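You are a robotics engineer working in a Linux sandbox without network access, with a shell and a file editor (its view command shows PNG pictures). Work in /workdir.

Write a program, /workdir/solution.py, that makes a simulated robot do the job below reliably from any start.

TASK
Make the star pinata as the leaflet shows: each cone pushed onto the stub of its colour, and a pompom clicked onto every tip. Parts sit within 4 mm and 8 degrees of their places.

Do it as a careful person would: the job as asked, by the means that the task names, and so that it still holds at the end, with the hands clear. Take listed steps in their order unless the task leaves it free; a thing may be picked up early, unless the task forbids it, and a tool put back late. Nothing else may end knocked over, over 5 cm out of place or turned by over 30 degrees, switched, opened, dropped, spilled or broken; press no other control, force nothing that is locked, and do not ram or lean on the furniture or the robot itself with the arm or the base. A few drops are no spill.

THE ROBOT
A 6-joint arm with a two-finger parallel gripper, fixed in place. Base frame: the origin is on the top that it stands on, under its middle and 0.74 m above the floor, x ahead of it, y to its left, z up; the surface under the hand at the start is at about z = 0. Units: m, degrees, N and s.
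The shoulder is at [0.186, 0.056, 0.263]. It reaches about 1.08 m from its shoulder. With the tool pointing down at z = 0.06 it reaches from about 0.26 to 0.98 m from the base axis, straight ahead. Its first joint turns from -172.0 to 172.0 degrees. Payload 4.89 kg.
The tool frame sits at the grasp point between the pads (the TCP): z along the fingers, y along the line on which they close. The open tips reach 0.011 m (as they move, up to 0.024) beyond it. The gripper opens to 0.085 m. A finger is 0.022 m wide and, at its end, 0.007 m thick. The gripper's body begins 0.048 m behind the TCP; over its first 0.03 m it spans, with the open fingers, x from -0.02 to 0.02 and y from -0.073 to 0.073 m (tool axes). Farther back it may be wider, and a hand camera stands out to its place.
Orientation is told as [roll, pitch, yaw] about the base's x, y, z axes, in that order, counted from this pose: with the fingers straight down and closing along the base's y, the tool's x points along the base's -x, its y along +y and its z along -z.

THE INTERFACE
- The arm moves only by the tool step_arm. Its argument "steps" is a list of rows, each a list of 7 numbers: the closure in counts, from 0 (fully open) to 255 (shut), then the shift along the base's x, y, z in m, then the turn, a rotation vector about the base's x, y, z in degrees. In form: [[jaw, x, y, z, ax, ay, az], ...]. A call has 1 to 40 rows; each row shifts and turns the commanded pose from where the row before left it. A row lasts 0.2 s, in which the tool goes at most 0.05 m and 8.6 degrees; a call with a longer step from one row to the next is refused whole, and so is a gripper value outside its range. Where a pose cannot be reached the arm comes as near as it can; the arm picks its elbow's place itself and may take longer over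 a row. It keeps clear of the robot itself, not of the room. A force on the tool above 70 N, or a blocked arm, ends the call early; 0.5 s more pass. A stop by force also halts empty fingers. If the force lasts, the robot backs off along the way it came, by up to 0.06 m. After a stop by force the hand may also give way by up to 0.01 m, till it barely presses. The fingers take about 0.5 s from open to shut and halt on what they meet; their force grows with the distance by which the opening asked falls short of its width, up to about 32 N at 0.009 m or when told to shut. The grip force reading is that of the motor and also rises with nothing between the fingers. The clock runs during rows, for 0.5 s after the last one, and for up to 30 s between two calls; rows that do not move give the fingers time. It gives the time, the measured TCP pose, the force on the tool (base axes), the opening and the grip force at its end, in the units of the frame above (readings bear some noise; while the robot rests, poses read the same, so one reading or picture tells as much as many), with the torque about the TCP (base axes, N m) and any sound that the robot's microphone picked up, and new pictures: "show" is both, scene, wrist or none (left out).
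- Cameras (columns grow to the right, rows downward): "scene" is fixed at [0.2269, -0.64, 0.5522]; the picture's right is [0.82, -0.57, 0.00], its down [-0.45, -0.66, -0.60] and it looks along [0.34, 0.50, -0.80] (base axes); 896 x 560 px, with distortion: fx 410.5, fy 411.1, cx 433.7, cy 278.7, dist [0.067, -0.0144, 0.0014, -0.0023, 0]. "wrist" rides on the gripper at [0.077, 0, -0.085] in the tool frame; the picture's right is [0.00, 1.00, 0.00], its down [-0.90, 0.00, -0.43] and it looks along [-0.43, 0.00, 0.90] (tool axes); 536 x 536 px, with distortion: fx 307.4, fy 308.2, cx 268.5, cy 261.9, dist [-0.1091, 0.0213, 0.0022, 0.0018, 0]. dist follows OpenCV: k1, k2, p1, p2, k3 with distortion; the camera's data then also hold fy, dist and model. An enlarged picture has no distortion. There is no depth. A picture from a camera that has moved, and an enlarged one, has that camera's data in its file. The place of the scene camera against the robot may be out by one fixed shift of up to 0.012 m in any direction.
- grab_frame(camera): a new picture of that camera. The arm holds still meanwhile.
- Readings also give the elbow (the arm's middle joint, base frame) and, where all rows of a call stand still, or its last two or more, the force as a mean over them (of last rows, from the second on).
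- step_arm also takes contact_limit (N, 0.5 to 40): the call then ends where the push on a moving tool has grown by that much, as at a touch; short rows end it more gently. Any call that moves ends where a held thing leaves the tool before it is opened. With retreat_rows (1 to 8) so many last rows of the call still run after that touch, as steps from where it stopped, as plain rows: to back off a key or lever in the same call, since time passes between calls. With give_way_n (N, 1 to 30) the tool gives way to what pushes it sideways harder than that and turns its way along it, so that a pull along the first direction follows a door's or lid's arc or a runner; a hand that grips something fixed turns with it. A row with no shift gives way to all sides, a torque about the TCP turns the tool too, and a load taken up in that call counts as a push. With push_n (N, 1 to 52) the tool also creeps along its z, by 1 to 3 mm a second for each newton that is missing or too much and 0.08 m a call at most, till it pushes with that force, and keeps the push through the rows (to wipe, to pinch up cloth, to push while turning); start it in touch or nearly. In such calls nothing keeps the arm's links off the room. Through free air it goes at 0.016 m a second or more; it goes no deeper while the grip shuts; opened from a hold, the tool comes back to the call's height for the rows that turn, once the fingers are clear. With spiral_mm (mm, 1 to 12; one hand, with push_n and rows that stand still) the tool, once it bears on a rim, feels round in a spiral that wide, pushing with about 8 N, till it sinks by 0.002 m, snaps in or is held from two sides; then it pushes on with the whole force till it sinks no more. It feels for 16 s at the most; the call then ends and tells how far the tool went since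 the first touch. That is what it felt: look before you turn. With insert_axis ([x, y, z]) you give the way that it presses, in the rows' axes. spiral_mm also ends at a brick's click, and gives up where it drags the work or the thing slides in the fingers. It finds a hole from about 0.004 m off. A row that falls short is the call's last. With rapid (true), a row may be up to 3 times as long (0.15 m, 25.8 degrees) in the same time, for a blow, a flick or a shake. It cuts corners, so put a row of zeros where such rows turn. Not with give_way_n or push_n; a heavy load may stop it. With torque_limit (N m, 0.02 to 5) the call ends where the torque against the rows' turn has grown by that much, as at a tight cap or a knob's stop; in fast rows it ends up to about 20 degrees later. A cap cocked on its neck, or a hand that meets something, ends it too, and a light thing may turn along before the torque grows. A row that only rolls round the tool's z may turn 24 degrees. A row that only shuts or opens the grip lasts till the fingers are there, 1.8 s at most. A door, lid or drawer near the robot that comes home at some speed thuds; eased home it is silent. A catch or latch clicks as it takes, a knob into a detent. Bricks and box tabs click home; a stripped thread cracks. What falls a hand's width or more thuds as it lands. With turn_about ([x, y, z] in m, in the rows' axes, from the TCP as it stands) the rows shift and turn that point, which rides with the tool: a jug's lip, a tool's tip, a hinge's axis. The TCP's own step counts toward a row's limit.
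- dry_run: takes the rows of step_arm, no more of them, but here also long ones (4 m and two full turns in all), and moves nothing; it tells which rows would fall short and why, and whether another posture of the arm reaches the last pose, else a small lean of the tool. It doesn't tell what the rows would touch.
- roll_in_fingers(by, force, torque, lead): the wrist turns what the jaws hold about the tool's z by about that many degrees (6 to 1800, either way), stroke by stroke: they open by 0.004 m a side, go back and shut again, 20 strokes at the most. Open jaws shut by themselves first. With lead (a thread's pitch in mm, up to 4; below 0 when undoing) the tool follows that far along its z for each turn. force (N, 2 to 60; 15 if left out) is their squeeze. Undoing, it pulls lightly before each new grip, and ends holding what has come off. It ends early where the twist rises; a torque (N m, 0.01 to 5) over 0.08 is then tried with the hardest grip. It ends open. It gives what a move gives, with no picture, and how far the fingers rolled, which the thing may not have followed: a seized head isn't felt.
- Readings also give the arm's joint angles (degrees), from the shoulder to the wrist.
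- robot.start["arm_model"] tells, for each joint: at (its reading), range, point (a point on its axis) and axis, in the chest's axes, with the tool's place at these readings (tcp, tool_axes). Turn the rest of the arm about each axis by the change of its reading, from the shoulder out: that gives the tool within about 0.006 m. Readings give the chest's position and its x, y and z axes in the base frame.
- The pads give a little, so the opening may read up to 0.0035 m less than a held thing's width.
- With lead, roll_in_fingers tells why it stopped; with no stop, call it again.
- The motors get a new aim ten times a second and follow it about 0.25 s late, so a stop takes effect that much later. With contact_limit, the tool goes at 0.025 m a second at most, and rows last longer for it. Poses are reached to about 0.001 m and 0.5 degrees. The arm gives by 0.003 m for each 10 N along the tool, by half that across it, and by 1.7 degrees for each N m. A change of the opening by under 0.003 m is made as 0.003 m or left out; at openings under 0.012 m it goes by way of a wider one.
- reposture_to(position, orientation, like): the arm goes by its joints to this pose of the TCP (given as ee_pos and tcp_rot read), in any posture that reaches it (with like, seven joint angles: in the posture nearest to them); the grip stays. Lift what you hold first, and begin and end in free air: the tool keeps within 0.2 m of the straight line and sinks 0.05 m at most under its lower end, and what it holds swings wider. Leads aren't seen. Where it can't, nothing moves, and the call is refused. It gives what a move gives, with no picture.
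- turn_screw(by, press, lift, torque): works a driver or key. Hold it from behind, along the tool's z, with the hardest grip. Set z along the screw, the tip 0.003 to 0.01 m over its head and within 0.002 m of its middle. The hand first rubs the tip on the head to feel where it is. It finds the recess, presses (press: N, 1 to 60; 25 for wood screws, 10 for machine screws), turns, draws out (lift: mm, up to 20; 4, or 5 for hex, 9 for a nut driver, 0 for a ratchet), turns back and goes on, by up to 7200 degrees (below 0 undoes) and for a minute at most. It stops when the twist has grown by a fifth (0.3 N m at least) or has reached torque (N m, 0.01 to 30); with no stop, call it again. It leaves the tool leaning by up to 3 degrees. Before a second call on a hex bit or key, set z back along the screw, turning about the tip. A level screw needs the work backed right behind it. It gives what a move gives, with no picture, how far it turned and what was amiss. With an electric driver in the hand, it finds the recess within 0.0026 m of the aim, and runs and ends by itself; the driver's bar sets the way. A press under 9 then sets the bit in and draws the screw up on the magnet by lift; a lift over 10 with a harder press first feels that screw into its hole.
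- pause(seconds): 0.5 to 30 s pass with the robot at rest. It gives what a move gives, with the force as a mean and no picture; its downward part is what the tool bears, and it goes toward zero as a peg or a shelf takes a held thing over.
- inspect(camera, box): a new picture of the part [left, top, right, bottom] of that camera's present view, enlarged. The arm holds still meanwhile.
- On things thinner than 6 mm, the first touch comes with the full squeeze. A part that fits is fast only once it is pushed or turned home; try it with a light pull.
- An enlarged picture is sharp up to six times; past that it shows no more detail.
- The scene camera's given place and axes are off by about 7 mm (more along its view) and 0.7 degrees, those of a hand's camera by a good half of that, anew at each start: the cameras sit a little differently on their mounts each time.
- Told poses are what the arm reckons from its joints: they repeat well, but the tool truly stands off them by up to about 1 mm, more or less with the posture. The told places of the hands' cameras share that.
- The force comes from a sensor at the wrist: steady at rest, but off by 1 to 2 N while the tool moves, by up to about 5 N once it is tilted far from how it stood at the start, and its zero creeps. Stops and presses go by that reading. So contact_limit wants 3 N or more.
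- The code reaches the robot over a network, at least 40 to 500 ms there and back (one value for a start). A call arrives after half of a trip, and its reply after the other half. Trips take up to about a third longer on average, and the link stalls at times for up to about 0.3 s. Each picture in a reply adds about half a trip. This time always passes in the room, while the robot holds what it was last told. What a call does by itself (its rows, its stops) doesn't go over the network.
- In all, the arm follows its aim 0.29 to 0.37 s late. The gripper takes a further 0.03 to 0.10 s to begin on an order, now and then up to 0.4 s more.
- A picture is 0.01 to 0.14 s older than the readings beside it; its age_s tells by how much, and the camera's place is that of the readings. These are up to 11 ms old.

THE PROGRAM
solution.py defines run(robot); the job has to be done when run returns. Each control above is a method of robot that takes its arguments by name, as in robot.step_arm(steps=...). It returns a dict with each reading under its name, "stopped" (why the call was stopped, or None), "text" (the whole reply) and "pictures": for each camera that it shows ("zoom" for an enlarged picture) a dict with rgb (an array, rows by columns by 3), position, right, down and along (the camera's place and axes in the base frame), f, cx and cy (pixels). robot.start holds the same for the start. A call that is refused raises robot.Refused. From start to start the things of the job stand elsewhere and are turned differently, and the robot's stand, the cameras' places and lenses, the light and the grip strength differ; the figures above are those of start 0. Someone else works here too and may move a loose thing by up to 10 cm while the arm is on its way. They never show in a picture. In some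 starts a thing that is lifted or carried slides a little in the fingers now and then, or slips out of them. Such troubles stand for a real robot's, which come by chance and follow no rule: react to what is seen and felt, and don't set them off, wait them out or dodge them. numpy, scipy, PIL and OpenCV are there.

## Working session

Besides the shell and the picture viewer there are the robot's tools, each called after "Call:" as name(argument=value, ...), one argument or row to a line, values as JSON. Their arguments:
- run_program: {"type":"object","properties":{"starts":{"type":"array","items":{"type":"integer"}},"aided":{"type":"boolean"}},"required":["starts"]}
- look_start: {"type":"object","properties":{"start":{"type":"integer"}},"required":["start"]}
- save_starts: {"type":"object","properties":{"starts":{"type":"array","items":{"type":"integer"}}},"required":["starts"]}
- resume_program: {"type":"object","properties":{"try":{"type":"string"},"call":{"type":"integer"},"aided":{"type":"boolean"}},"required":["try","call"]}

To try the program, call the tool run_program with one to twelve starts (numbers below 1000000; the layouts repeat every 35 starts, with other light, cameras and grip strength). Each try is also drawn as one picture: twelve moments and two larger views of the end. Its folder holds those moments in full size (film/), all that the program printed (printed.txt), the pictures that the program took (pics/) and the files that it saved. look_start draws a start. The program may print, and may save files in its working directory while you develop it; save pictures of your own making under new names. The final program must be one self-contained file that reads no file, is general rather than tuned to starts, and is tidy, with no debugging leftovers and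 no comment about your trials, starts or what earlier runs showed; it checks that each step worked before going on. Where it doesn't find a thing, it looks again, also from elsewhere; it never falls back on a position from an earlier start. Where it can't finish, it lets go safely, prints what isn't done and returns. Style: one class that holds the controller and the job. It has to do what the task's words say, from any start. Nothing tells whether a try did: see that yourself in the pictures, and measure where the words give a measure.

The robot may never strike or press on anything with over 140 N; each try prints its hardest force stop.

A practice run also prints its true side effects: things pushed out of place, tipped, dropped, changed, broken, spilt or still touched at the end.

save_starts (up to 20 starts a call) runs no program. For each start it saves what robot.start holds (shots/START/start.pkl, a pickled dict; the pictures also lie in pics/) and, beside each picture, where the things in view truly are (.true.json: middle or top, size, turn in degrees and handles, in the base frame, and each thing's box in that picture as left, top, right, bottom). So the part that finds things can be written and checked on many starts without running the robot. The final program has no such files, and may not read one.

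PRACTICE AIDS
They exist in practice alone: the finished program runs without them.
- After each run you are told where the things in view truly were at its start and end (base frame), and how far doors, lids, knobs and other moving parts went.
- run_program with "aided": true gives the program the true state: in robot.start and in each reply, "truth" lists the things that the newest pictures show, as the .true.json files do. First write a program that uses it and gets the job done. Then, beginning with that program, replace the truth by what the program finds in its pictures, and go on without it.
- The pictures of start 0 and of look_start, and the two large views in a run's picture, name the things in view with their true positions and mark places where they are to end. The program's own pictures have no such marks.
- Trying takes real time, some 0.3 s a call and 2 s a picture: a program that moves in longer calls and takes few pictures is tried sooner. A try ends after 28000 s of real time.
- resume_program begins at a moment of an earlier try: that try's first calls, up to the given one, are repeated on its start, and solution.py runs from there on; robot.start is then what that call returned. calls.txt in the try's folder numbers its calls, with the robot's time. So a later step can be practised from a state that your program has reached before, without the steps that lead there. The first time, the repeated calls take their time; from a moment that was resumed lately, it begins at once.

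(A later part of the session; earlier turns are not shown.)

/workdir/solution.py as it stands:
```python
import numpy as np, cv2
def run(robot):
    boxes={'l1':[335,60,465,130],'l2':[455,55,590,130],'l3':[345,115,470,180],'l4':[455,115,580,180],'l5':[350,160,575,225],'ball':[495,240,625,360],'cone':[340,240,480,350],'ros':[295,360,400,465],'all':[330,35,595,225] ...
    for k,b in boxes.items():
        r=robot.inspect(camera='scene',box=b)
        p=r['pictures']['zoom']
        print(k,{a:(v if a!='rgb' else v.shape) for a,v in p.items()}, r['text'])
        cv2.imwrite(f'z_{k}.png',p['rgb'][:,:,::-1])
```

View /workdir/tmp/a.png

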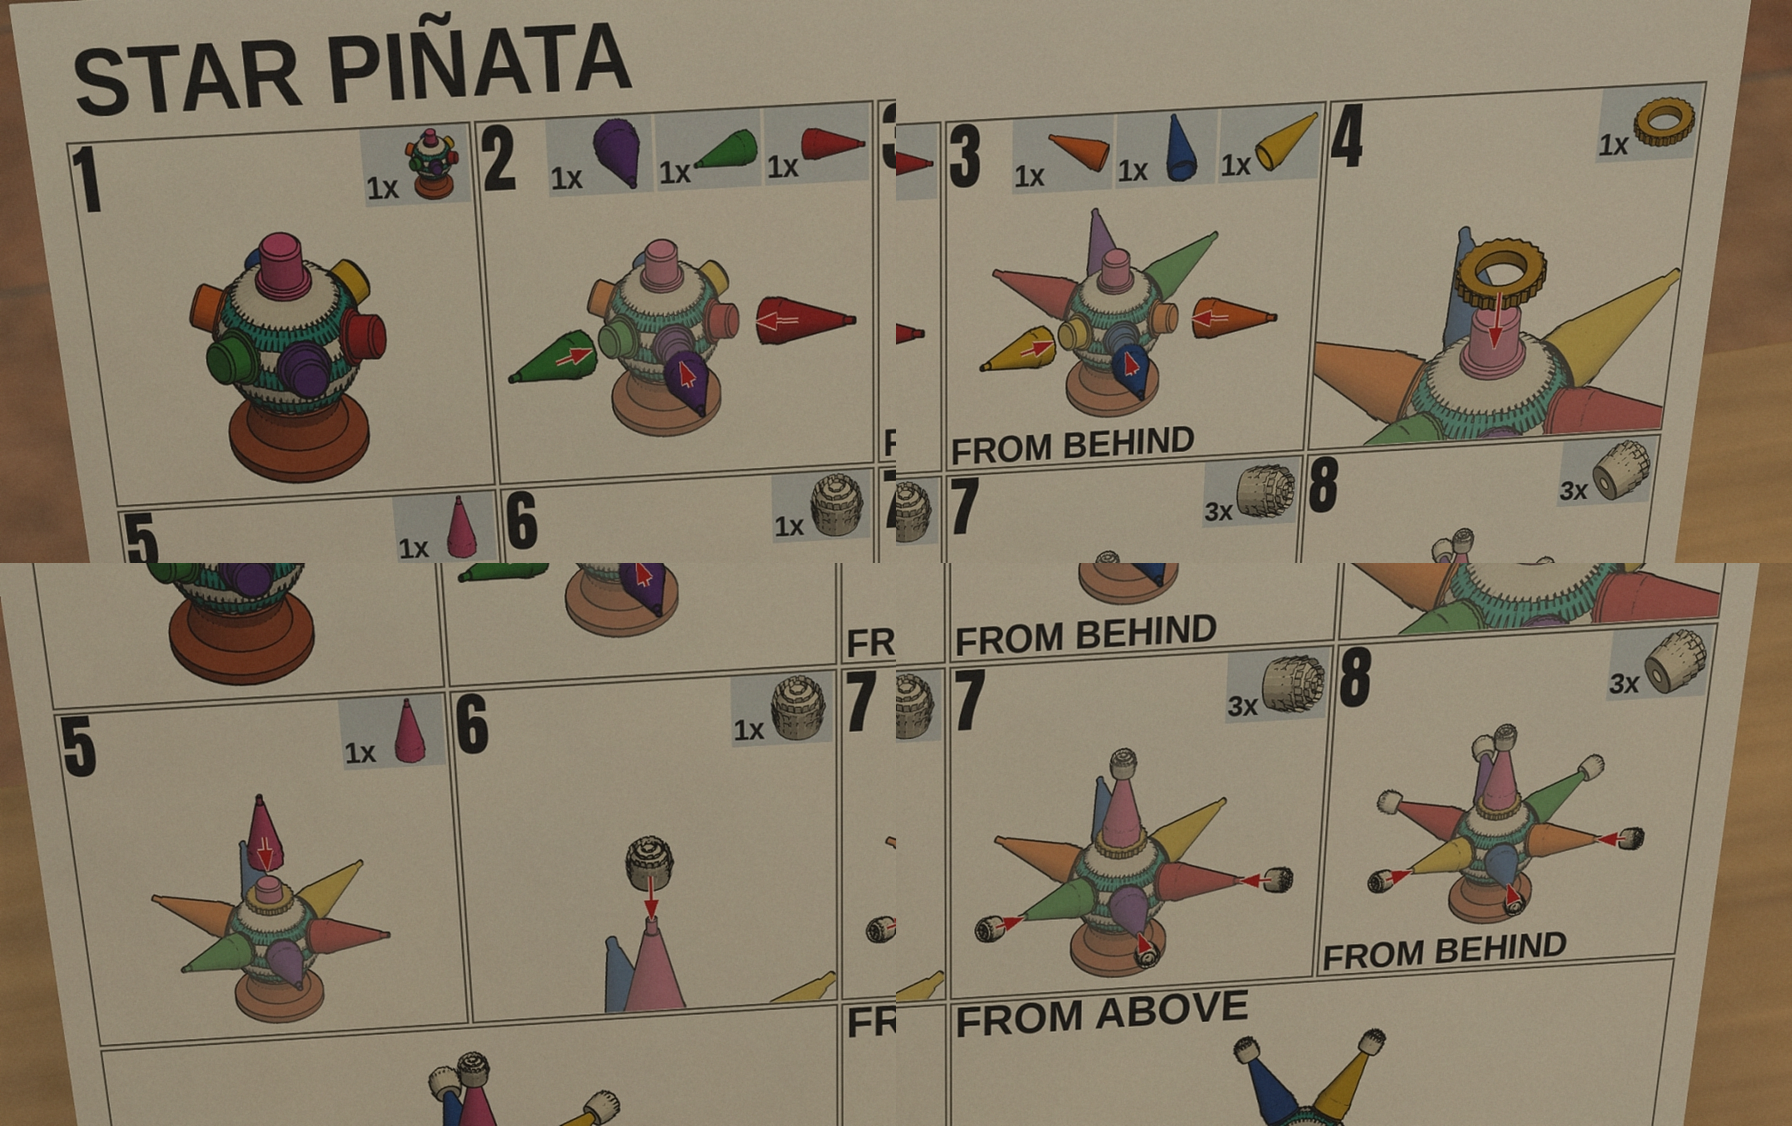

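View /workdir/tmp/b.png

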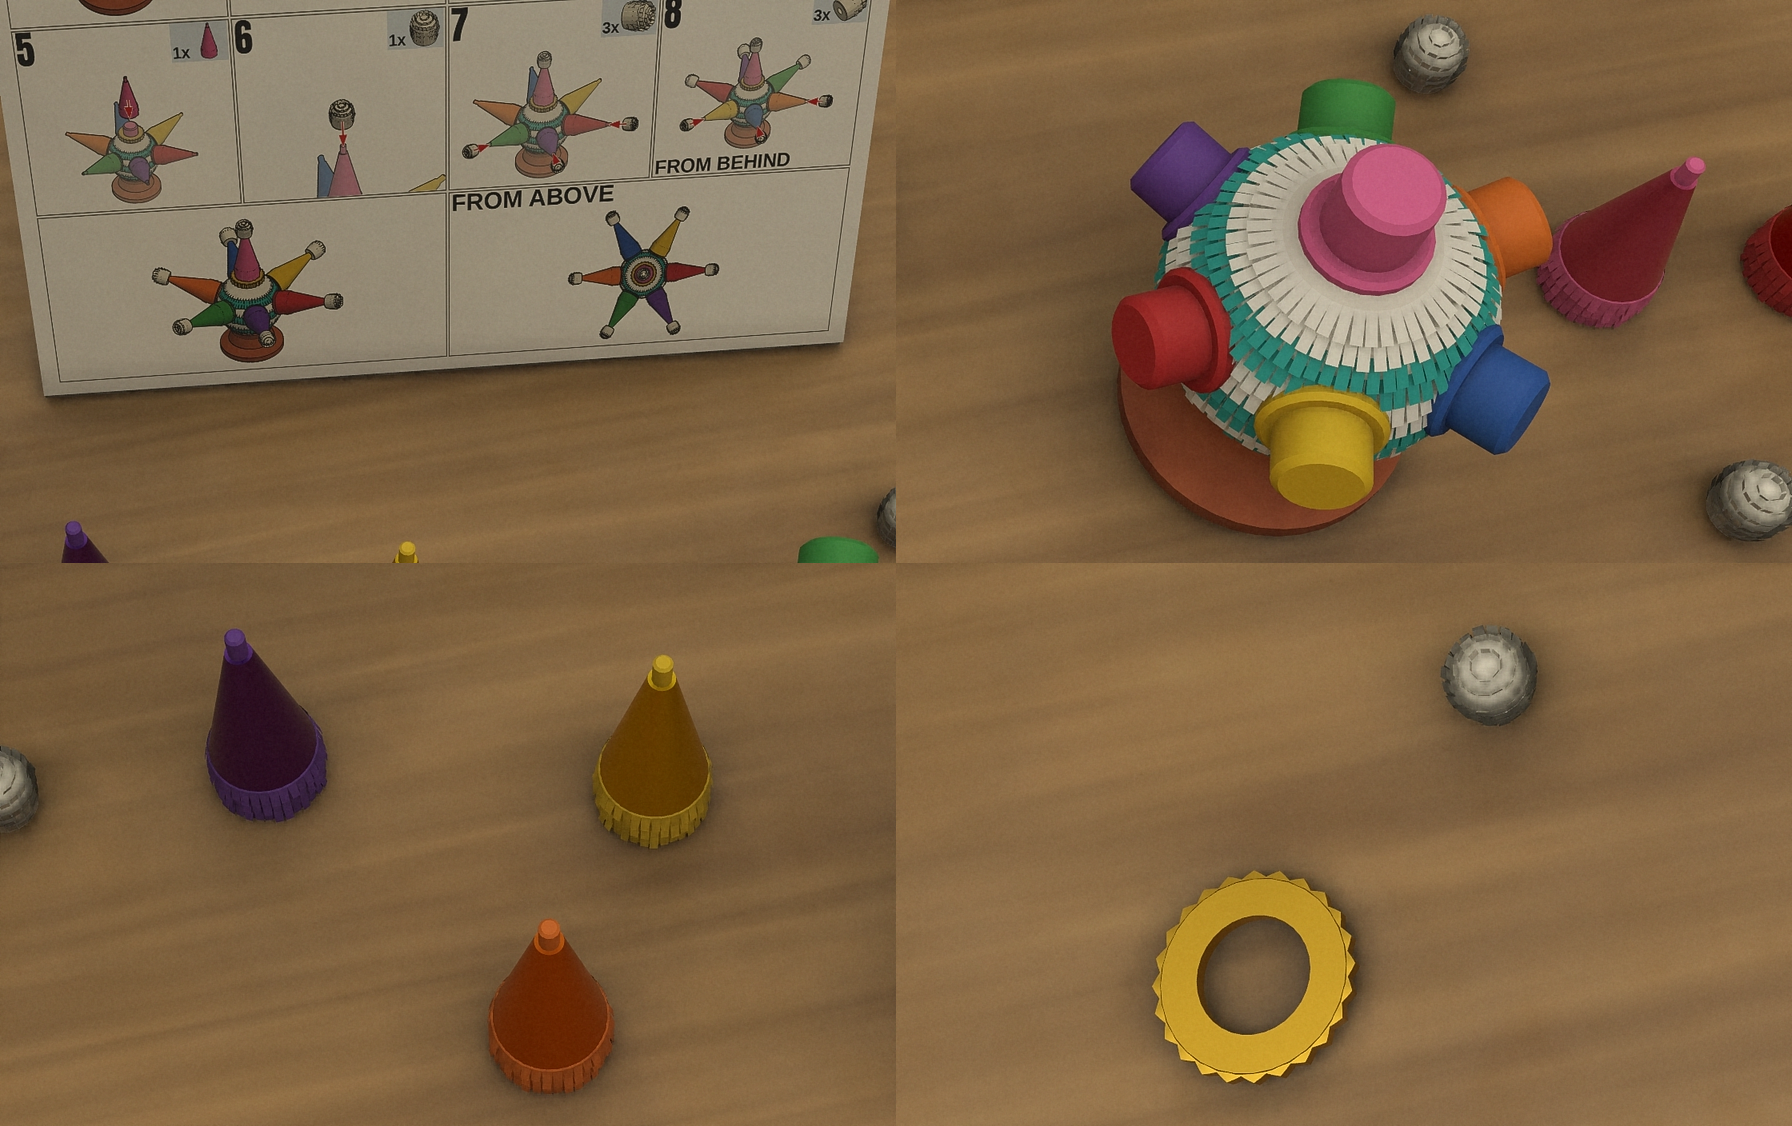

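```bash
cd /workdir
cat > tmp/base.py <<'E'
import numpy as np, cv2, json, pickle
from scipy.spatial.transform import Rotation as Rot
R0=np.diag([-1.,1,-1])
def rpy2R(r): return Rot.from_euler('xyz',r,degrees=True).as_matrix()@R0
def R2rpy(R): return Rot.from_matrix(R@R0).as_euler('xyz',degrees=True)
def unit(v): v=np.asarray(v,float); return v/np.linalg.norm(v)
def frame(z,x):
    z=unit(z); x=np.asarray(x,float); x=unit(x-z*(x@z)); return np.c_[x,np.cross(z,x),z]
class Bot:
    def __init__(s,robot):
        s.r=robot; s.last=robot.start; s.jaw=0; s.n=0
    @property
    def p(s): return np.array(s.last['ee_pos'])
    @property
    def R(s): return rpy2R(s.last['tcp_rot'])
    def rows(s,p,R,step=0.04,deg=8,jaw=None):
        if jaw is not None: s.jaw=jaw
        d=np.asarray(p)-s.p; w=Rot.from_matrix(R@s.R.T).as_rotvec(degrees=True)
        n=int(max(1,np.ceil(np.linalg.norm(d)/step),np.ceil(np.linalg.norm(w)/deg)))
        return [[s.jaw,*map(float,d/n),*map(float,w/n)]]*n
    def go(s,p,R=None,step=0.04,deg=8,jaw=None,tag='',**k):
        R=s.R if R is None else R
        rows=s.rows(p,R,step,deg,jaw)
        for i in range(0,len(rows),40): s.step(rows[i:i+40],tag=tag,**k)
        return s.last
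    def step(s,rows,tag='',**k):
        s.last=s.r.step_arm(steps=rows,**k); s.log(tag); return s.last
    def log(s,tag=''):
        l=s.last
        print(tag,'t',l['time'],'p',l['ee_pos'],'r',l['tcp_rot'],'F',l['wrist_force'],'T',l['wrist_torque'],'w',l['gripper_width'],l['grip_force'],'stop',l['stopped'],{k:v for k,v in l.items() if k not in('time','ee_pos','tcp_rot','wrist_force','wrist_torque','gripper_width','grip_force','stopped','text','pictures','truth','joint angles','elbow','chest position','chest axes','arm_model')})
    def grip(s,j,**k):
        s.jaw=j; return s.step([[j,0,0,0,0,0,0]],tag='grip',**k)
    def shot(s,name,cam='wrist',box=None):
        r=s.r.inspect(camera=cam,box=box) if box else s.r.grab_frame(camera=cam)
        p=r['pictures']['zoom' if box else cam]
        cv2.imwrite(name+'.png',p['rgb'][:,:,::-1]); pickle.dump((p,{k:v for k,v in s.last.items() if k!='pictures'},r.get('truth')),open(name+'.pkl','wb')); return r
E
cat tmp/base.py > solution.py; cat >> solution.py <<'E'
def run(robot):
    b=Bot(robot)
    print(json.dumps(robot.start['truth'])[:1500])
    C=np.array([0.644,-0.414,0.0])
    b.go([0.45,-0.41,0.36],R0)
    # camera straight down over the ball
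    Rc=Rot.from_euler('y',25.5,degrees=True).as_matrix()@R0
    cam=np.array([0.077,0,-0.085])
    b.go(C+[0,0,0.42]-Rc@cam,Rc); print(b.last['text'])
    b.shot('top'); b.shot('topz',box=[168,160,368,360])
    b.shot('hand','scene')
    for k,(az,el) in enumerate([(-90,30),(-150,20)]):
        d=np.array([np.cos(np.radians(az))*np.cos(np.radians(el)),np.sin(np.radians(az))*np.cos(np.radians(el)),np.sin(np.radians(el))])
        Rk=frame(-d,[0,0,1])@Rot.from_euler('y',25.5,degrees=True).as_matrix()
        pc=C+[0,0,0.1]+0.33*d
        b.go(pc+[0,0,0.12]-Rk@cam,Rk)
        b.go(pc-Rk@cam,Rk); print(b.last['joint angles'])
        b.shot(f's{k}'); b.shot(f's{k}z',box=[158,150,378,370]); b.shot(f'hand{k}','scene')
        b.go(pc+[0,0,0.15]-Rk@cam,Rk)
    b.go(C+[-0.06,0,0.3],R0,jaw=255)
    a=np.radians(-173-0)
    # push sideways on the top stub's low side
    b.go(C+[0,-0.10,0.3],R0)
    b.go(C+[0,-0.10,0.035],R0)
    for i in range(12):
        b.go(b.p+[0,0.004,0],contact_limit=30)
        r=robot.pause(seconds=0.5); print(r['wrist_force'])
    b.go(b.p+[0,-0.04,0]); b.go(b.p+[0,-0.02,0.25])
    r=b.shot('end','scene'); print([t for t in r['truth']['things'] if 'ball' in t['name']] if isinstance(r['truth'],dict) else r['truth'][0])
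E
```

```text
(no output)
```

Call:
run_program(
  starts=[7],
  aided=true,
)

```text
start 7: the program ran to its end; ended at 46 s after 47 calls; force stops 1, the hardest at 70 N; side effects: none; picture: runs/004_start7/film.png
truly, at the start (base frame, m): pinata ball middle [0.644, -0.414, 0.092], turned -173.0 degrees; red cone middle [0.874, -0.407, 0.05], turned 58.0 degrees; yellow cone middle [0.5, -0.3, 0.05], turned -96.0 degrees; blue cone middle [1.011, -0.299, 0.05], turned 137.0 degrees; orange cone middle [0.444, -0.386, 0.05], turned 40.0 degrees; green cone middle [0.971, -0.383, 0.05], turned 23.0 degrees; purple cone middle [0.362, -0.261, 0.05], turned -22.0 degrees; pink cone middle [0.792, -0.392, 0.05], turned 78.0 degrees; gold rosette middle [0.254, -0.525, 0.005], turned -141.0 degrees; white pompom middle [0.264, -0.254, 0.013], turned -126.0 degrees; white pompom middle [0.335, -0.454, 0.013], turned 105.0 degrees; white pompom middle [0.107, -0.308, 0.013], turned 2.0 degrees; white pompom middle [0.761, -0.286, 0.013], turned -64.0 degrees; white pompom middle [0.808, -0.494, 0.013], turned 60.0 degrees; white pompom middle [0.99, -0.479, 0.013], turned -31.0 degrees; white pompom middle [0.839, -0.223, 0.013], turned 51.0 degrees
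truly, at the end (base frame, m): pinata ball middle [0.645, -0.377, 0.092], turned 180.0 degrees; red cone middle [0.874, -0.407, 0.05], turned 58.0 degrees; yellow cone middle [0.5, -0.3, 0.05], turned -96.0 degrees; blue cone middle [1.011, -0.299, 0.05], turned 137.0 degrees; orange cone middle [0.444, -0.386, 0.05], turned 40.0 degrees; green cone middle [0.971, -0.383, 0.05], turned 23.0 degrees; purple cone middle [0.362, -0.261, 0.05], turned -22.0 degrees; pink cone middle [0.792, -0.392, 0.05], turned 78.0 degrees; gold rosette middle [0.254, -0.525, 0.005], turned -141.0 degrees; white pompom middle [0.264, -0.254, 0.013], turned -126.0 degrees; white pompom middle [0.335, -0.454, 0.013], turned 105.0 degrees; white pompom middle [0.107, -0.308, 0.013], turned 2.0 degrees; white pompom middle [0.761, -0.286, 0.013], turned -64.0 degrees; white pompom middle [0.808, -0.494, 0.013], turned 60.0 degrees; white pompom middle [0.99, -0.479, 0.013], turned -31.0 degrees; white pompom middle [0.839, -0.223, 0.013], turned 51.0 degrees
]
 t 27.2 p [0.6449, -0.4989, 0.0775] r [1.1, 0.1, 0.3] F [-1.1, -6.9, 7.3] T [0.65, 0.08, 0.11] w 0.0 0.0 stop None {"joints allow a turn about the tool's z of": [220.0, -120.0], 'stops so far': '1, the hardest at 70 N'}
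[-1.0, -6.7, 7.7]
 t 29.3 p [0.6453, -0.4955, 0.0782] r [1.2, 0.1, 0.3] F [0.1, -6.9, 9.6] T [0.73, 0.17, 0.09] w 0.0 0.0 stop None {"joints allow a turn about the tool's z of": [220.0, -120.0], 'stops so far': '1, the hardest at 70 N'}
[-0.4, -6.4, 8.8]
 t 31.4 p [0.6449, -0.4914, 0.0788] r [1.2, 0.2, 0.3] F [0.1, -6.5, 10.2] T [0.63, 0.1, 0.11] w 0.0 0.1 stop None {"joints allow a turn about the tool's z of": [220.0, -120.0], 'stops so far': '1, the hardest at 70 N'}
[0.1, -6.4, 10.0]
 t 33.5 p [0.6451, -0.4874, 0.0793] r [1.3, 0.2, 0.3] F [-1.2, -8.0, 10.4] T [0.77, 0.07, 0.13] w 0.0 0.1 stop None {"joints allow a turn about the tool's z of": [220.0, -120.0], 'stops so far': '1, the hardest at 70 N'}
[-1.5, -8.0, 10.5]
 t 35.6 p [0.6448, -0.4834, 0.0798] r [1.3, 0.2, 0.2] F [0.4, -7.9, 10.8] T [0.77, 0.08, 0.05] w 0.0 0.0 stop None {"joints allow a turn about the tool's z of": [220.0, -120.0], 'stops so far': '1, the hardest at 70 N'}
[-0.2, -7.6, 10.9]
 t 37.7 p [0.6454, -0.4801, 0.0802] r [1.4, 0.0, 0.2] F [-1.2, -8.8, 12.4] T [0.92, -0.02, 0.14] w 0.0 0.1 stop None {"joints allow a turn about the tool's z of": [220.0, -120.0], 'stops so far': '1, the hardest at 70 N'}
[-1.0, -8.8, 12.2]
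 t 39.8 p [0.6447, -0.4757, 0.0807] r [1.4, 0.0, 0.1] F [-1.4, -7.9, 13.6] T [0.84, -0.27, -0.02] w 0.0 0.1 stop None {"joints allow a turn about the tool's z of": [220.0, -120.0], 'stops so far': '1, the hardest at 70 N'}
[0.2, -8.3, 13.7]
 t 41.9 p [0.6454, -0.4723, 0.0808] r [1.5, -0.1, 0.2] F [-0.4, -8.6, 13.9] T [0.91, 0.15, 0.06] w 0.0 0.0 stop None {"joints allow a turn about the tool's z of": [220.0, -120.0], 'stops so far': '1, the hardest at 70 N'}
[-0.9, -8.3, 13.9]
 t 44.0 p [0.6451, -0.5085, 0.0729] r [0.4, 0.2, 0.1] F [0.1, 0.8, 0.4] T [-0.13, 0.03, 0.01] w 0.0 0.2 stop None {"joints allow a turn about the tool's z of": [220.0, -120.0], 'stops so far': '1, the hardest at 70 N'}
 t 46.2 p [0.6446, -0.5283, 0.3227] r [0.3, 0.2, 0.1] F [-0.3, 0.0, -0.1] T [-0.01, -0.04, -0.01] w 0.0 0.1 stop None {"joints allow a turn about the tool's z of": [220.0, -120.0], 'stops so far': '1, the hardest at 70 N'}
{'name': 'pinata ball', 'centre': [0.645, -0.377, 0.092], 'size': [0.154, 0.143, 0.183], 'yaw': 180.0, 'tilt': 0, 'foot_top_z': [0.0, 0.183]}
```

```bash
cd /workdir/runs/004_start7; cut -c1-260 printed.txt | head -60; python3 -c "
import cv2,numpy as np
r=lambda k:cv2.resize(cv2.imread(f'{k}.png'),(600,600))
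print(cv2.imread('topz.png').shape)
cv2.imwrite('/workdir/tmp/a.png',np.vstack([np.hstack([r('top'),r('s0'),r('s1')]),np.hstack([r('topz'),r('s0z'),r('s1z')])]))
"
```

```text
[{"name": "pinata ball", "centre": [0.644, -0.414, 0.092], "size": [0.154, 0.143, 0.183], "yaw": -173.0, "tilt": 0, "foot_top_z": [0.0, 0.183]}, {"name": "red cone", "centre": [0.874, -0.407, 0.05], "size": [0.041, 0.041, 0.099], "yaw": 58.0, "tilt": 0, "foot_
 t 2.2 p [0.4501, -0.4096, 0.3598] r [0.0, 0.2, 0.0] F [0.0, 0.8, -0.2] T [-0.13, 0.0, 0.0] w 0.0852 0.1 stop None {"joints allow a turn about the tool's z of": [230.0, -110.0]}
 t 4.2 p [0.6767, -0.4132, 0.3099] r [-0.3, 25.5, -0.2] F [0.6, 1.1, -1.1] T [-0.12, 0.1, 0.08] w 0.0852 0.1 stop None {"joints allow a turn about the tool's z of": [210.0, -130.0]}
time: 4.2
ee_pos: [0.6767, -0.4132, 0.3099]
tcp_rot: [-0.3, 25.5, -0.2]
wrist_force: [0.6, 1.1, -1.1]
wrist_torque: [-0.12, 0.1, 0.08]
gripper_width: 0.0852
grip_force: 0.1
joint angles: [-39.1, 52.2, 0.0, 32.1, 64.1, 105.9, -36.1]
elbow: [0.325, -0.2061, 0.5239]
joints allow a turn about the tool's z of: [210.0, -130.0]
chest position: [0.0001, -0.0001, 0.263]
chest axes: [[1.0, 0.0001, 0.0], [-0.0001, 1.0, 0.0], [0.0, 0.0, 1.0]]
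 t 6.1 p [0.6734, -0.4301, 0.3093] r [3.8, 28.8, -4.7] F [1.0, 1.3, -0.5] T [-0.12, 0.09, 0.11] w 0.0852 0.0 stop None {'out of reach, approached as far as the arm can': 'row 2 (row 2: joint 3 at its end (1 is at the shoulder); short by 0.014 m and 7.0 degrees
 t 7.1 p [0.672, -0.4306, 0.308] r [3.8, 29.2, -5.1] F [1.6, 0.6, -1.1] T [-0.03, 0.2, 0.07] w 0.0852 0.1 stop None {'out of reach, approached as far as the arm can': 'row 1 (row 1: joint 3 at its end (1 is at the shoulder); short by 0.017 m and 7.0 degrees)',
[-41.1, 67.6, 0.0, 1.7, 42.9, 103.4, -31.8]
 t 8.6 p [0.6709, -0.4304, 0.3081] r [3.9, 29.4, -5.1] F [1.2, 0.4, -0.9] T [0.0, 0.14, 0.06] w 0.0852 0.1 stop None {'out of reach, approached as far as the arm can': 'row 1 (row 1: joint 3 at its end (1 is at the shoulder); short by 0.015 m and 7.0 degrees)'
 t 9.6 p [0.6678, -0.4312, 0.3071] r [5.0, 29.2, -6.1] F [1.5, 0.9, -1.2] T [-0.05, 0.2, 0.1] w 0.0852 0.1 stop None {'out of reach, approached as far as the arm can': 'row 1 (row 1: joint 3 at its end (1 is at the shoulder); short by 0.01 m and 6.0 degrees)',
 t 10.6 p [0.6636, -0.4315, 0.3042] r [6.0, 29.7, -7.1] F [0.6, 0.9, -0.9] T [-0.04, 0.07, 0.09] w 0.0852 0.1 stop None {'out of reach, approached as far as the arm can': 'row 1 (row 1: joint 3 at its end (1 is at the shoulder); short by 0.01 m and 6.0 degrees
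[-42.2, 67.9, 0.0, 1.5, 41.3, 101.5, -30.7]
 t 12.4 p [0.6606, -0.4316, 0.3041] r [6.7, 29.6, -7.6] F [0.2, 0.5, -0.8] T [0.0, 0.01, 0.05] w 0.0852 0.2 stop None {'out of reach, approached as far as the arm can': 'row 1 (row 1: joint 3 at its end (1 is at the shoulder); short by 0.01 m and 7.0 degrees)'
 t 14.1 p [0.5845, -0.4143, 0.2998] r [0.3, 0.2, -0.3] F [0.9, 0.3, -0.6] T [-0.04, 0.13, 0.0] w 0.0 18.9 stop None {"joints allow a turn about the tool's z of": [220.0, -120.0]}
 t 15.6 p [0.6437, -0.5142, 0.3] r [0.0, -0.1, 0.2] F [-0.5, 0.8, -0.7] T [-0.12, -0.05, 0.0] w 0.0 19.3 stop None {"joints allow a turn about the tool's z of": [220.0, -120.0]}
 t 17.8 p [0.6444, -0.5166, 0.0725] r [0.6, 0.2, 0.1] F [-0.4, 0.2, -0.2] T [-0.04, -0.06, -0.01] w 0.0 0.1 stop stopped in row 7: the force on the tool passed its limit at 70 N (the readings are from after the stop); the commanded pose is now the measured one
 t 18.8 p [0.6447, -0.5137, 0.0743] r [0.6, 0.2, 0.2] F [-0.6, -3.7, 2.1] T [0.23, 0.01, 0.07] w 0.0 0.1 stop None {"joints allow a turn about the tool's z of": [220.0, -120.0], 'stops so far': '1, the hardest at 70 N'}
[-0.4, -3.5, 2.4]
 t 20.9 p [0.6447, -0.5101, 0.0754] r [0.8, 0.1, 0.2] F [-1.6, -4.4, 3.6] T [0.31, -0.11, 0.08] w 0.0 0.1 stop None {"joints allow a turn about the tool's z of": [220.0, -120.0], 'stops so far': '1, the hardest at 70 N'}
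[-1.5, -4.4, 3.9]
 t 23.0 p [0.6445, -0.5069, 0.0767] r [0.8, 0.1, 0.2] F [-0.5, -5.6, 4.4] T [0.45, 0.05, 0.07] w 0.0 0.0 stop None {"joints allow a turn about the tool's z of": [220.0, -120.0], 'stops so far': '1, the hardest at 70 N'}
[-0.4, -5.2, 4.6]
 t 25.1 p [0.6448, -0.5028, 0.077] r [0.9, 0.1, 0.3] F [-0.8, -6.1, 5.2] T [0.54, 0.05, 0.08] w 0.0 0.0 stop None {"joints allow a turn about the tool's z of": [220.0, -120.0], 'stops so far': '1, the hardest at 70 N'}
[-0.9, -6.0, 5.4]
 t 27.2 p [0.6449, -0.4989, 0.0775] r [1.1, 0.1, 0.3] F [-1.1, -6.9, 7.3] T [0.65, 0.08, 0.11] w 0.0 0.0 stop None {"joints allow a turn about the tool's z of": [220.0, -120.0], 'stops so far': '1, the hardest at 70 N'}
[-1.0, -6.7, 7.7]
 t 29.3 p [0.6453, -0.4955, 0.0782] r [1.2, 0.1, 0.3] F [0.1, -6.9, 9.6] T [0.73, 0.17, 0.09] w 0.0 0.0 stop None {"joints allow a turn about the tool's z of": [220.0, -120.0], 'stops so far': '1, the hardest at 70 N'}
[-0.4, -6.4, 8.8]
 t 31.4 p [0.6449, -0.4914, 0.0788] r [1.2, 0.2, 0.3] F [0.1, -6.5, 10.2] T [0.63, 0.1, 0.11] w 0.0 0.1 stop None {"joints allow a turn about the tool's z of": [220.0, -120.0], 'stops so far': '1, the hardest at 70 N'}
[0.1, -6.4, 10.0]
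 t 33.5 p [0.6451, -0.4874, 0.0793] r [1.3, 0.2, 0.3] F [-1.2, -8.0, 10.4] T [0.77, 0.07, 0.13] w 0.0 0.1 stop None {"joints allow a turn about the tool's z of": [220.0, -120.0], 'stops so far': '1, the hardest at 70 N'}
[-1.5, -8.0, 10.5]
 t 35.6 p [0.6448, -0.4834, 0.0798] r [1.3, 0.2, 0.2] F [0.4, -7.9, 10.8] T [0.77, 0.08, 0.05] w 0.0 0.0 stop None {"joints allow a turn about the tool's z of": [220.0, -120.0], 'stops so far': '1, the hardest at 70 N'}
[-0.2, -7.6, 10.9]
 t 37.7 p [0.6454, -0.4801, 0.0802] r [1.4, 0.0, 0.2] F [-1.2, -8.8, 12.4] T [0.92, -0.02, 0.14] w 0.0 0.1 stop None {"joints allow a turn about the tool's z of": [220.0, -120.0], 'stops so far': '1, the hardest at 70 N'}
[-1.0, -8.8, 12.2]
 t 39.8 p [0.6447, -0.4757, 0.0807] r [1.4, 0.0, 0.1] F [-1.4, -7.9, 13.6] T [0.84, -0.27, -0.02] w 0.0 0.1 stop None {"joints allow a turn about the tool's z of": [220.0, -120.0], 'stops so far': '1, the hardest at 70 N'}
[0.2, -8.3, 13.7]
 t 41.9 p [0.6454, -0.4723, 0.0808] r [1.5, -0.1, 0.2] F [-0.4, -8.6, 13.9] T [0.91, 0.15, 0.06] w 0.0 0.0 stop None {"joints allow a turn about the tool's z of": [220.0, -120.0], 'stops so far': '1, the hardest at 70 N'}
[-0.9, -8.3, 13.9]
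 t 44.0 p [0.6451, -0.5085, 0.0729] r [0.4, 0.2, 0.1] F [0.1, 0.8, 0.4] T [-0.13, 0.03, 0.01] w 0.0 0.2 stop None {"joints allow a turn about the tool's z of": [220.0, -120.0], 'stops so far': '1, the hardest at 70 N'}
 t 46.2 p [0.6446, -0.5283, 0.3227] r [0.3, 0.2, 0.1] F [-0.3, 0.0, -0.1] T [-0.01, -0.04, -0.01] w 0.0 0.1 stop None {"joints allow a turn about the tool's z of": [220.0, -120.0], 'stops so far': '1, the hardest at 70 N'}
{'name': 'pinata ball', 'centre': [0.645, -0.377, 0.092], 'size': [0.154, 0.143, 0.183], 'yaw': 180.0, 'tilt': 0, 'foot_top_z': [0.0, 0.183]}
(536, 536, 3)
```

View /workdir/tmp/a.png

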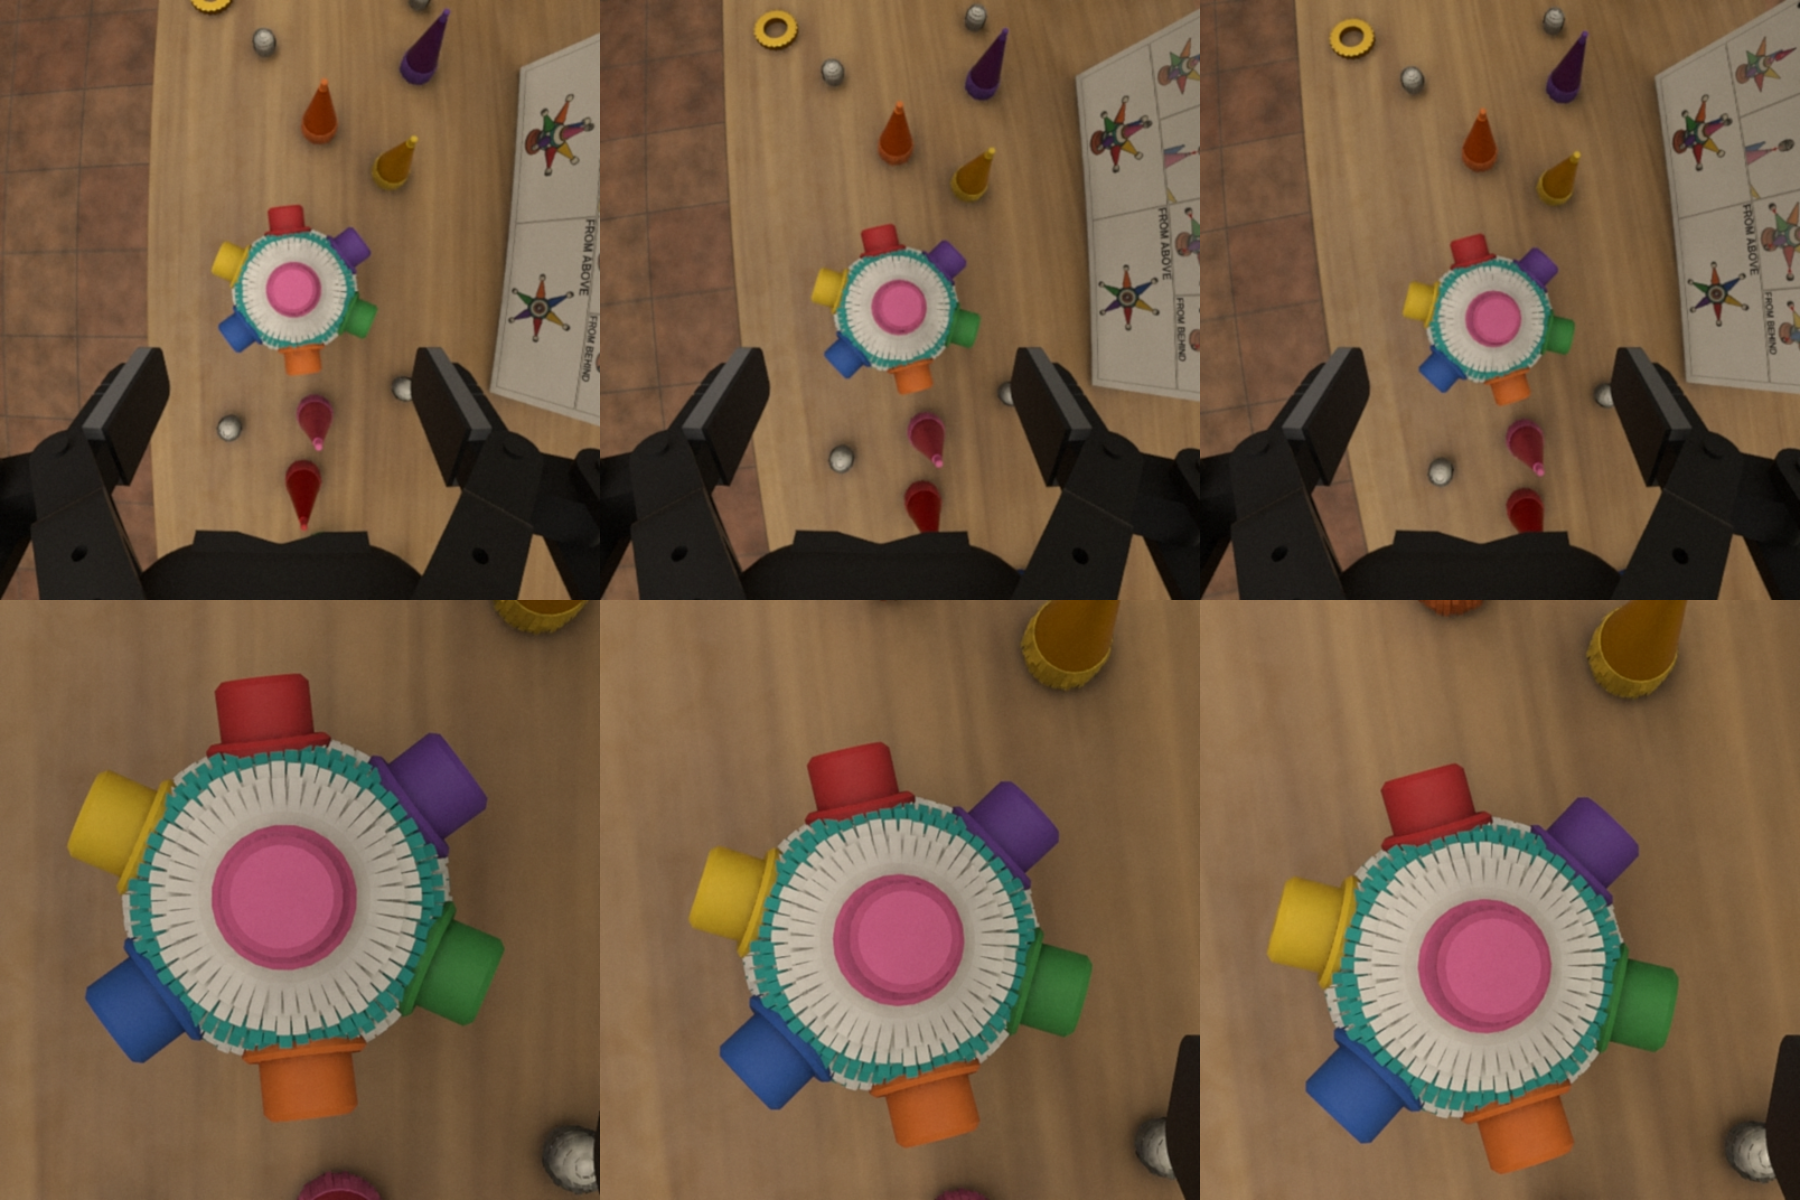

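View /workdir/runs/004_start7/film.png

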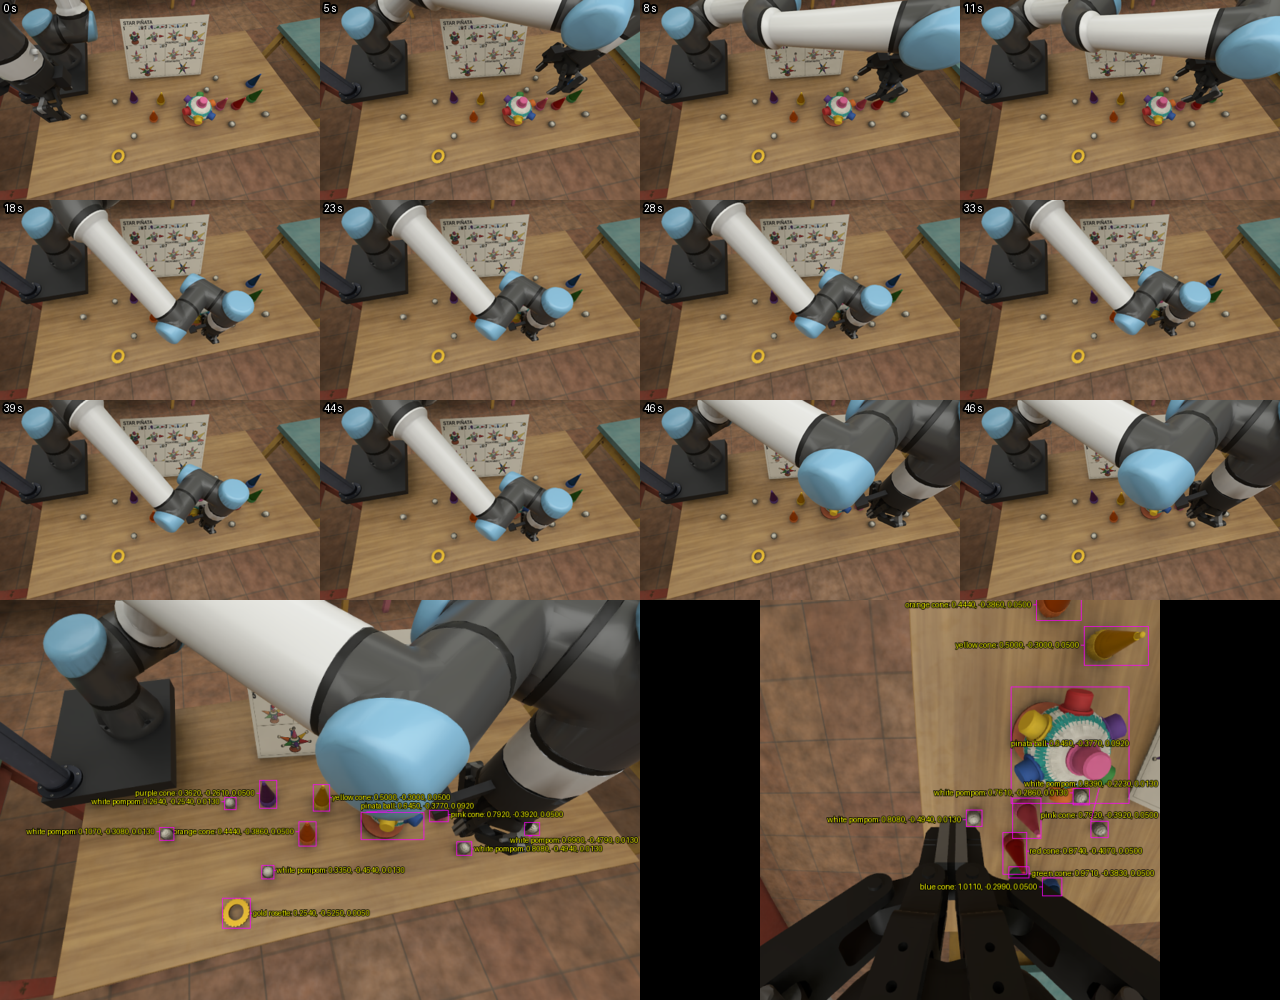

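```bash
cd /workdir; cat > tmp/lay.py <<'E'
import pickle,cv2,numpy as np,json
col={'red':(0,0,255),'yellow':(0,220,255),'blue':(255,0,0),'orange':(0,128,255),'green':(0,160,0),'purple':(160,0,130),'pink':(180,105,255)}
ims=[];L={}
for s in range(35):
    T={}
    for c in('scene','wrist'):
        for x in json.load(open(f'shots/{s}/pics/000_{c}.true.json'))['things']: T[(x['name'],tuple(x['centre']))]=x
    L[s]=list(T.values())
    im=np.full((330,270,3),255,np.uint8)
    P=lambda p:(int(50+p[0]*190),int(165-p[1]*190*(0.95)))
    cv2.circle(im,P([0.06,0]),12,(0,0,0),-1)
    rs=[];db=[]
    ball=[x for x in L[s] if 'ball' in x['name']][0]
    for x in L[s]:
        c=x['centre'];n=x['name']
        if 'ball' in n: cv2.circle(im,P(c),14,(150,150,0),-1);cv2.circle(im,P(c),33,(150,150,0),1)
        elif 'cone' in n: cv2.circle(im,P(c),4,col[n.split()[0]],-1)
        elif 'pomp' in n: cv2.circle(im,P(c),2,(80,80,80),-1)
        else: cv2.circle(im,P(c),5,(0,180,220),2)
        if 'ball' not in n: rs.append(np.hypot(c[0]-.06,c[1]));db.append(np.hypot(c[0]-ball['centre'][0],c[1]-ball['centre'][1]))
    cs=np.array([x['centre'][:2] for x in L[s]]);D=np.linalg.norm(cs[:,None]-cs,axis=2)+np.eye(len(cs))
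    print(s,len(L[s]),'r %.2f %.2f'%(min(rs),max(rs)),'ball r %.2f'%np.hypot(ball['centre'][0]-.06,ball['centre'][1]),'dball %.3f'%min(db),'dmin %.3f'%D.min(),set(x['tilt'] for x in L[s]),set(x['foot_top_z'][0] for x in L[s]))
    cv2.putText(im,str(s),(5,20),0,.6,(0,0,0),2);cv2.rectangle(im,(0,0),(269,329),(0,0,0));ims.append(im)
pickle.dump(L,open('tmp/layouts.pkl','wb'))
cv2.imwrite('tmp/a.png',np.vstack([np.hstack(ims[i:i+7]) for i in range(0,35,7)]))
for s in (0,7,22):
    print(pickle.load(open(f'shots/{s}/start.pkl','rb'))['arm_model'])
E
python3 tmp/lay.py
```

```text
0 16 r 0.44 0.99 ball r 0.52 dball 0.161 dmin 0.050 {0} {0.0}
1 16 r 0.35 1.04 ball r 0.67 dball 0.171 dmin 0.069 {0} {0.0}
2 16 r 0.30 0.94 ball r 0.53 dball 0.135 dmin 0.069 {0} {0.0}
3 16 r 0.32 1.04 ball r 0.62 dball 0.143 dmin 0.066 {0} {0.0}
4 16 r 0.37 0.96 ball r 0.53 dball 0.146 dmin 0.064 {0} {0.0}
5 16 r 0.31 0.94 ball r 0.53 dball 0.136 dmin 0.061 {0} {0.0}
6 15 r 0.30 1.02 ball r 0.45 dball 0.154 dmin 0.083 {0} {0.0}
7 16 r 0.31 1.05 ball r 0.72 dball 0.150 dmin 0.083 {0} {0.0}
8 16 r 0.29 1.00 ball r 0.56 dball 0.141 dmin 0.070 {0} {0.0}
9 16 r 0.32 0.91 ball r 0.55 dball 0.126 dmin 0.073 {0} {0.0}
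10 16 r 0.30 1.04 ball r 0.75 dball 0.123 dmin 0.067 {0} {0.0}
11 15 r 0.28 1.00 ball r 0.66 dball 0.154 dmin 0.076 {0} {0.0}
12 16 r 0.31 0.99 ball r 0.70 dball 0.193 dmin 0.054 {0} {0.0}
13 16 r 0.29 0.94 ball r 0.58 dball 0.121 dmin 0.062 {0} {0.0}
14 16 r 0.26 0.99 ball r 0.65 dball 0.154 dmin 0.071 {0} {0.0}
15 16 r 0.15 0.98 ball r 0.52 dball 0.138 dmin 0.061 {0} {0.0}
16 16 r 0.29 0.87 ball r 0.49 dball 0.164 dmin 0.051 {0} {0.0}
17 16 r 0.16 1.03 ball r 0.37 dball 0.217 dmin 0.080 {0} {0.0}
18 16 r 0.34 1.05 ball r 0.61 dball 0.124 dmin 0.060 {0} {0.0}
19 16 r 0.32 1.00 ball r 0.62 dball 0.143 dmin 0.070 {0} {0.0}
20 16 r 0.33 0.94 ball r 0.63 dball 0.171 dmin 0.059 {0} {0.0}
21 16 r 0.28 0.89 ball r 0.54 dball 0.144 dmin 0.063 {0} {0.0}
22 16 r 0.20 0.96 ball r 0.65 dball 0.132 dmin 0.068 {0} {0.0}
23 16 r 0.36 0.94 ball r 0.73 dball 0.132 dmin 0.077 {0} {0.0}
24 16 r 0.32 0.90 ball r 0.68 dball 0.161 dmin 0.051 {0} {0.0}
25 16 r 0.23 1.07 ball r 0.52 dball 0.134 dmin 0.079 {0} {0.0}
26 16 r 0.33 0.87 ball r 0.63 dball 0.173 dmin 0.062 {0} {0.0}
27 16 r 0.22 0.93 ball r 0.68 dball 0.168 dmin 0.074 {0} {0.0}
28 16 r 0.35 1.03 ball r 0.58 dball 0.199 dmin 0.053 {0} {0.0}
29 16 r 0.22 0.84 ball r 0.59 dball 0.120 dmin 0.064 {0} {0.0}
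30 16 r 0.23 1.04 ball r 0.53 dball 0.126 dmin 0.067 {0} {0.0}
31 16 r 0.26 0.99 ball r 0.48 dball 0.159 dmin 0.063 {0} {0.0}
32 16 r 0.25 0.91 ball r 0.45 dball 0.138 dmin 0.064 {0} {0.0}
33 16 r 0.38 1.03 ball r 0.52 dball 0.135 dmin 0.072 {0} {0.0}
34 16 r 0.31 1.01 ball r 0.65 dball 0.169 dmin 0.062 {0} {0.0}
{'at': [-65.81, -2.38, 0.0, 111.15, 108.81, 90.03, -65.86], 'range': [[-170.0, 170.0], [-95.0, 112.0], [0.0, 0.0], [2.0, 164.0], [-66.0, 273.0], [-170.0, 170.0], [-175.0, 175.0]], 'point': [[0.06, 0.0, 0.0], [0.1859, 0.0566, 0.0], [0.1859, 0.0566, 0.0], [0.0592, 0.019, 0.4247], [0.2112, -0.3196, 0.2985], [0.3271, -0.2675, 0.2985], [0.3681, -0.3588, 0.1986]], 'axis': [[0.0, 0.0, 1.0], [0.9122, 0.4098, 0.0], [0.0, 0.0, 0.0], [0.9122, 0.4098, 0.0], [-0.9122, -0.4098, 0.0], [-0.4098, 0.9122, -0.0006], [-0.0003, -0.0007, -1.0]], 'slides': [False, False, False, False, False, False, False], 'tcp': [0.368, -0.3589, 0.0565], 'tool_axes': [[-1.0, -0.0009, 0.0003], [-0.0009, 1.0, -0.0007], [-0.0003, -0.0007, -1.0]]}
{'at': [-90.06, -10.01, 0.0, 115.19, 105.22, 90.01, -90.06], 'range': [[-170.0, 170.0], [-95.0, 112.0], [0.0, 0.0], [2.0, 164.0], [-66.0, 273.0], [-170.0, 170.0], [-175.0, 175.0]], 'point': [[0.06, 0.0, 0.0], [0.198, -0.0002, 0.0], [0.198, -0.0002, 0.0], [0.0671, 0.0739, 0.4186], [0.0667, -0.3044, 0.3159], [0.1937, -0.3046, 0.316], [0.1935, -0.4047, 0.216]], 'axis': [[0.0, 0.0, 1.0], [1.0, -0.0011, 0.0], [0.0, 0.0, 0.0], [1.0, -0.0011, 0.0], [-1.0, 0.0011, 0.0], [0.0011, 1.0, -0.0007], [-0.0002, -0.0007, -1.0]], 'slides': [False, False, False, False, False, False, False], 'tcp': [0.1935, -0.4048, 0.074], 'tool_axes': [[-1.0, 0.0001, 0.0002], [0.0001, 1.0, -0.0007], [-0.0002, -0.0007, -1.0]]}
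{'at': [88.27, -0.2, 0.0, 100.51, 100.32, 90.01, 88.27], 'range': [[-170.0, 170.0], [-95.0, 112.0], [0.0, 0.0], [2.0, 164.0], [-66.0, 273.0], [-170.0, 170.0], [-175.0, 175.0]], 'point': [[0.06, 0.0, 0.0], [-0.0779, 0.0042, 0.0], [-0.0779, 0.0042, 0.0], [0.053, -0.0012, 0.425], [0.0646, 0.3843, 0.3549], [-0.0623, 0.3881, 0.3549], [-0.0593, 0.4881, 0.2549]], 'axis': [[0.0, 0.0, 1.0], [-0.9995, 0.0302, 0.0], [0.0, 0.0, 0.0], [-0.9995, 0.0302, 0.0], [0.9995, -0.0302, 0.0], [-0.0302, -0.9995, -0.0001], [0.0002, 0.0001, -1.0]], 'slides': [False, False, False, False, False, False, False], 'tcp': [-0.0592, 0.4881, 0.1128], 'tool_axes': [[-1.0, 0.0, -0.0002], [0.0, 1.0, 0.0001], [0.0002, 0.0001, -1.0]]}
```

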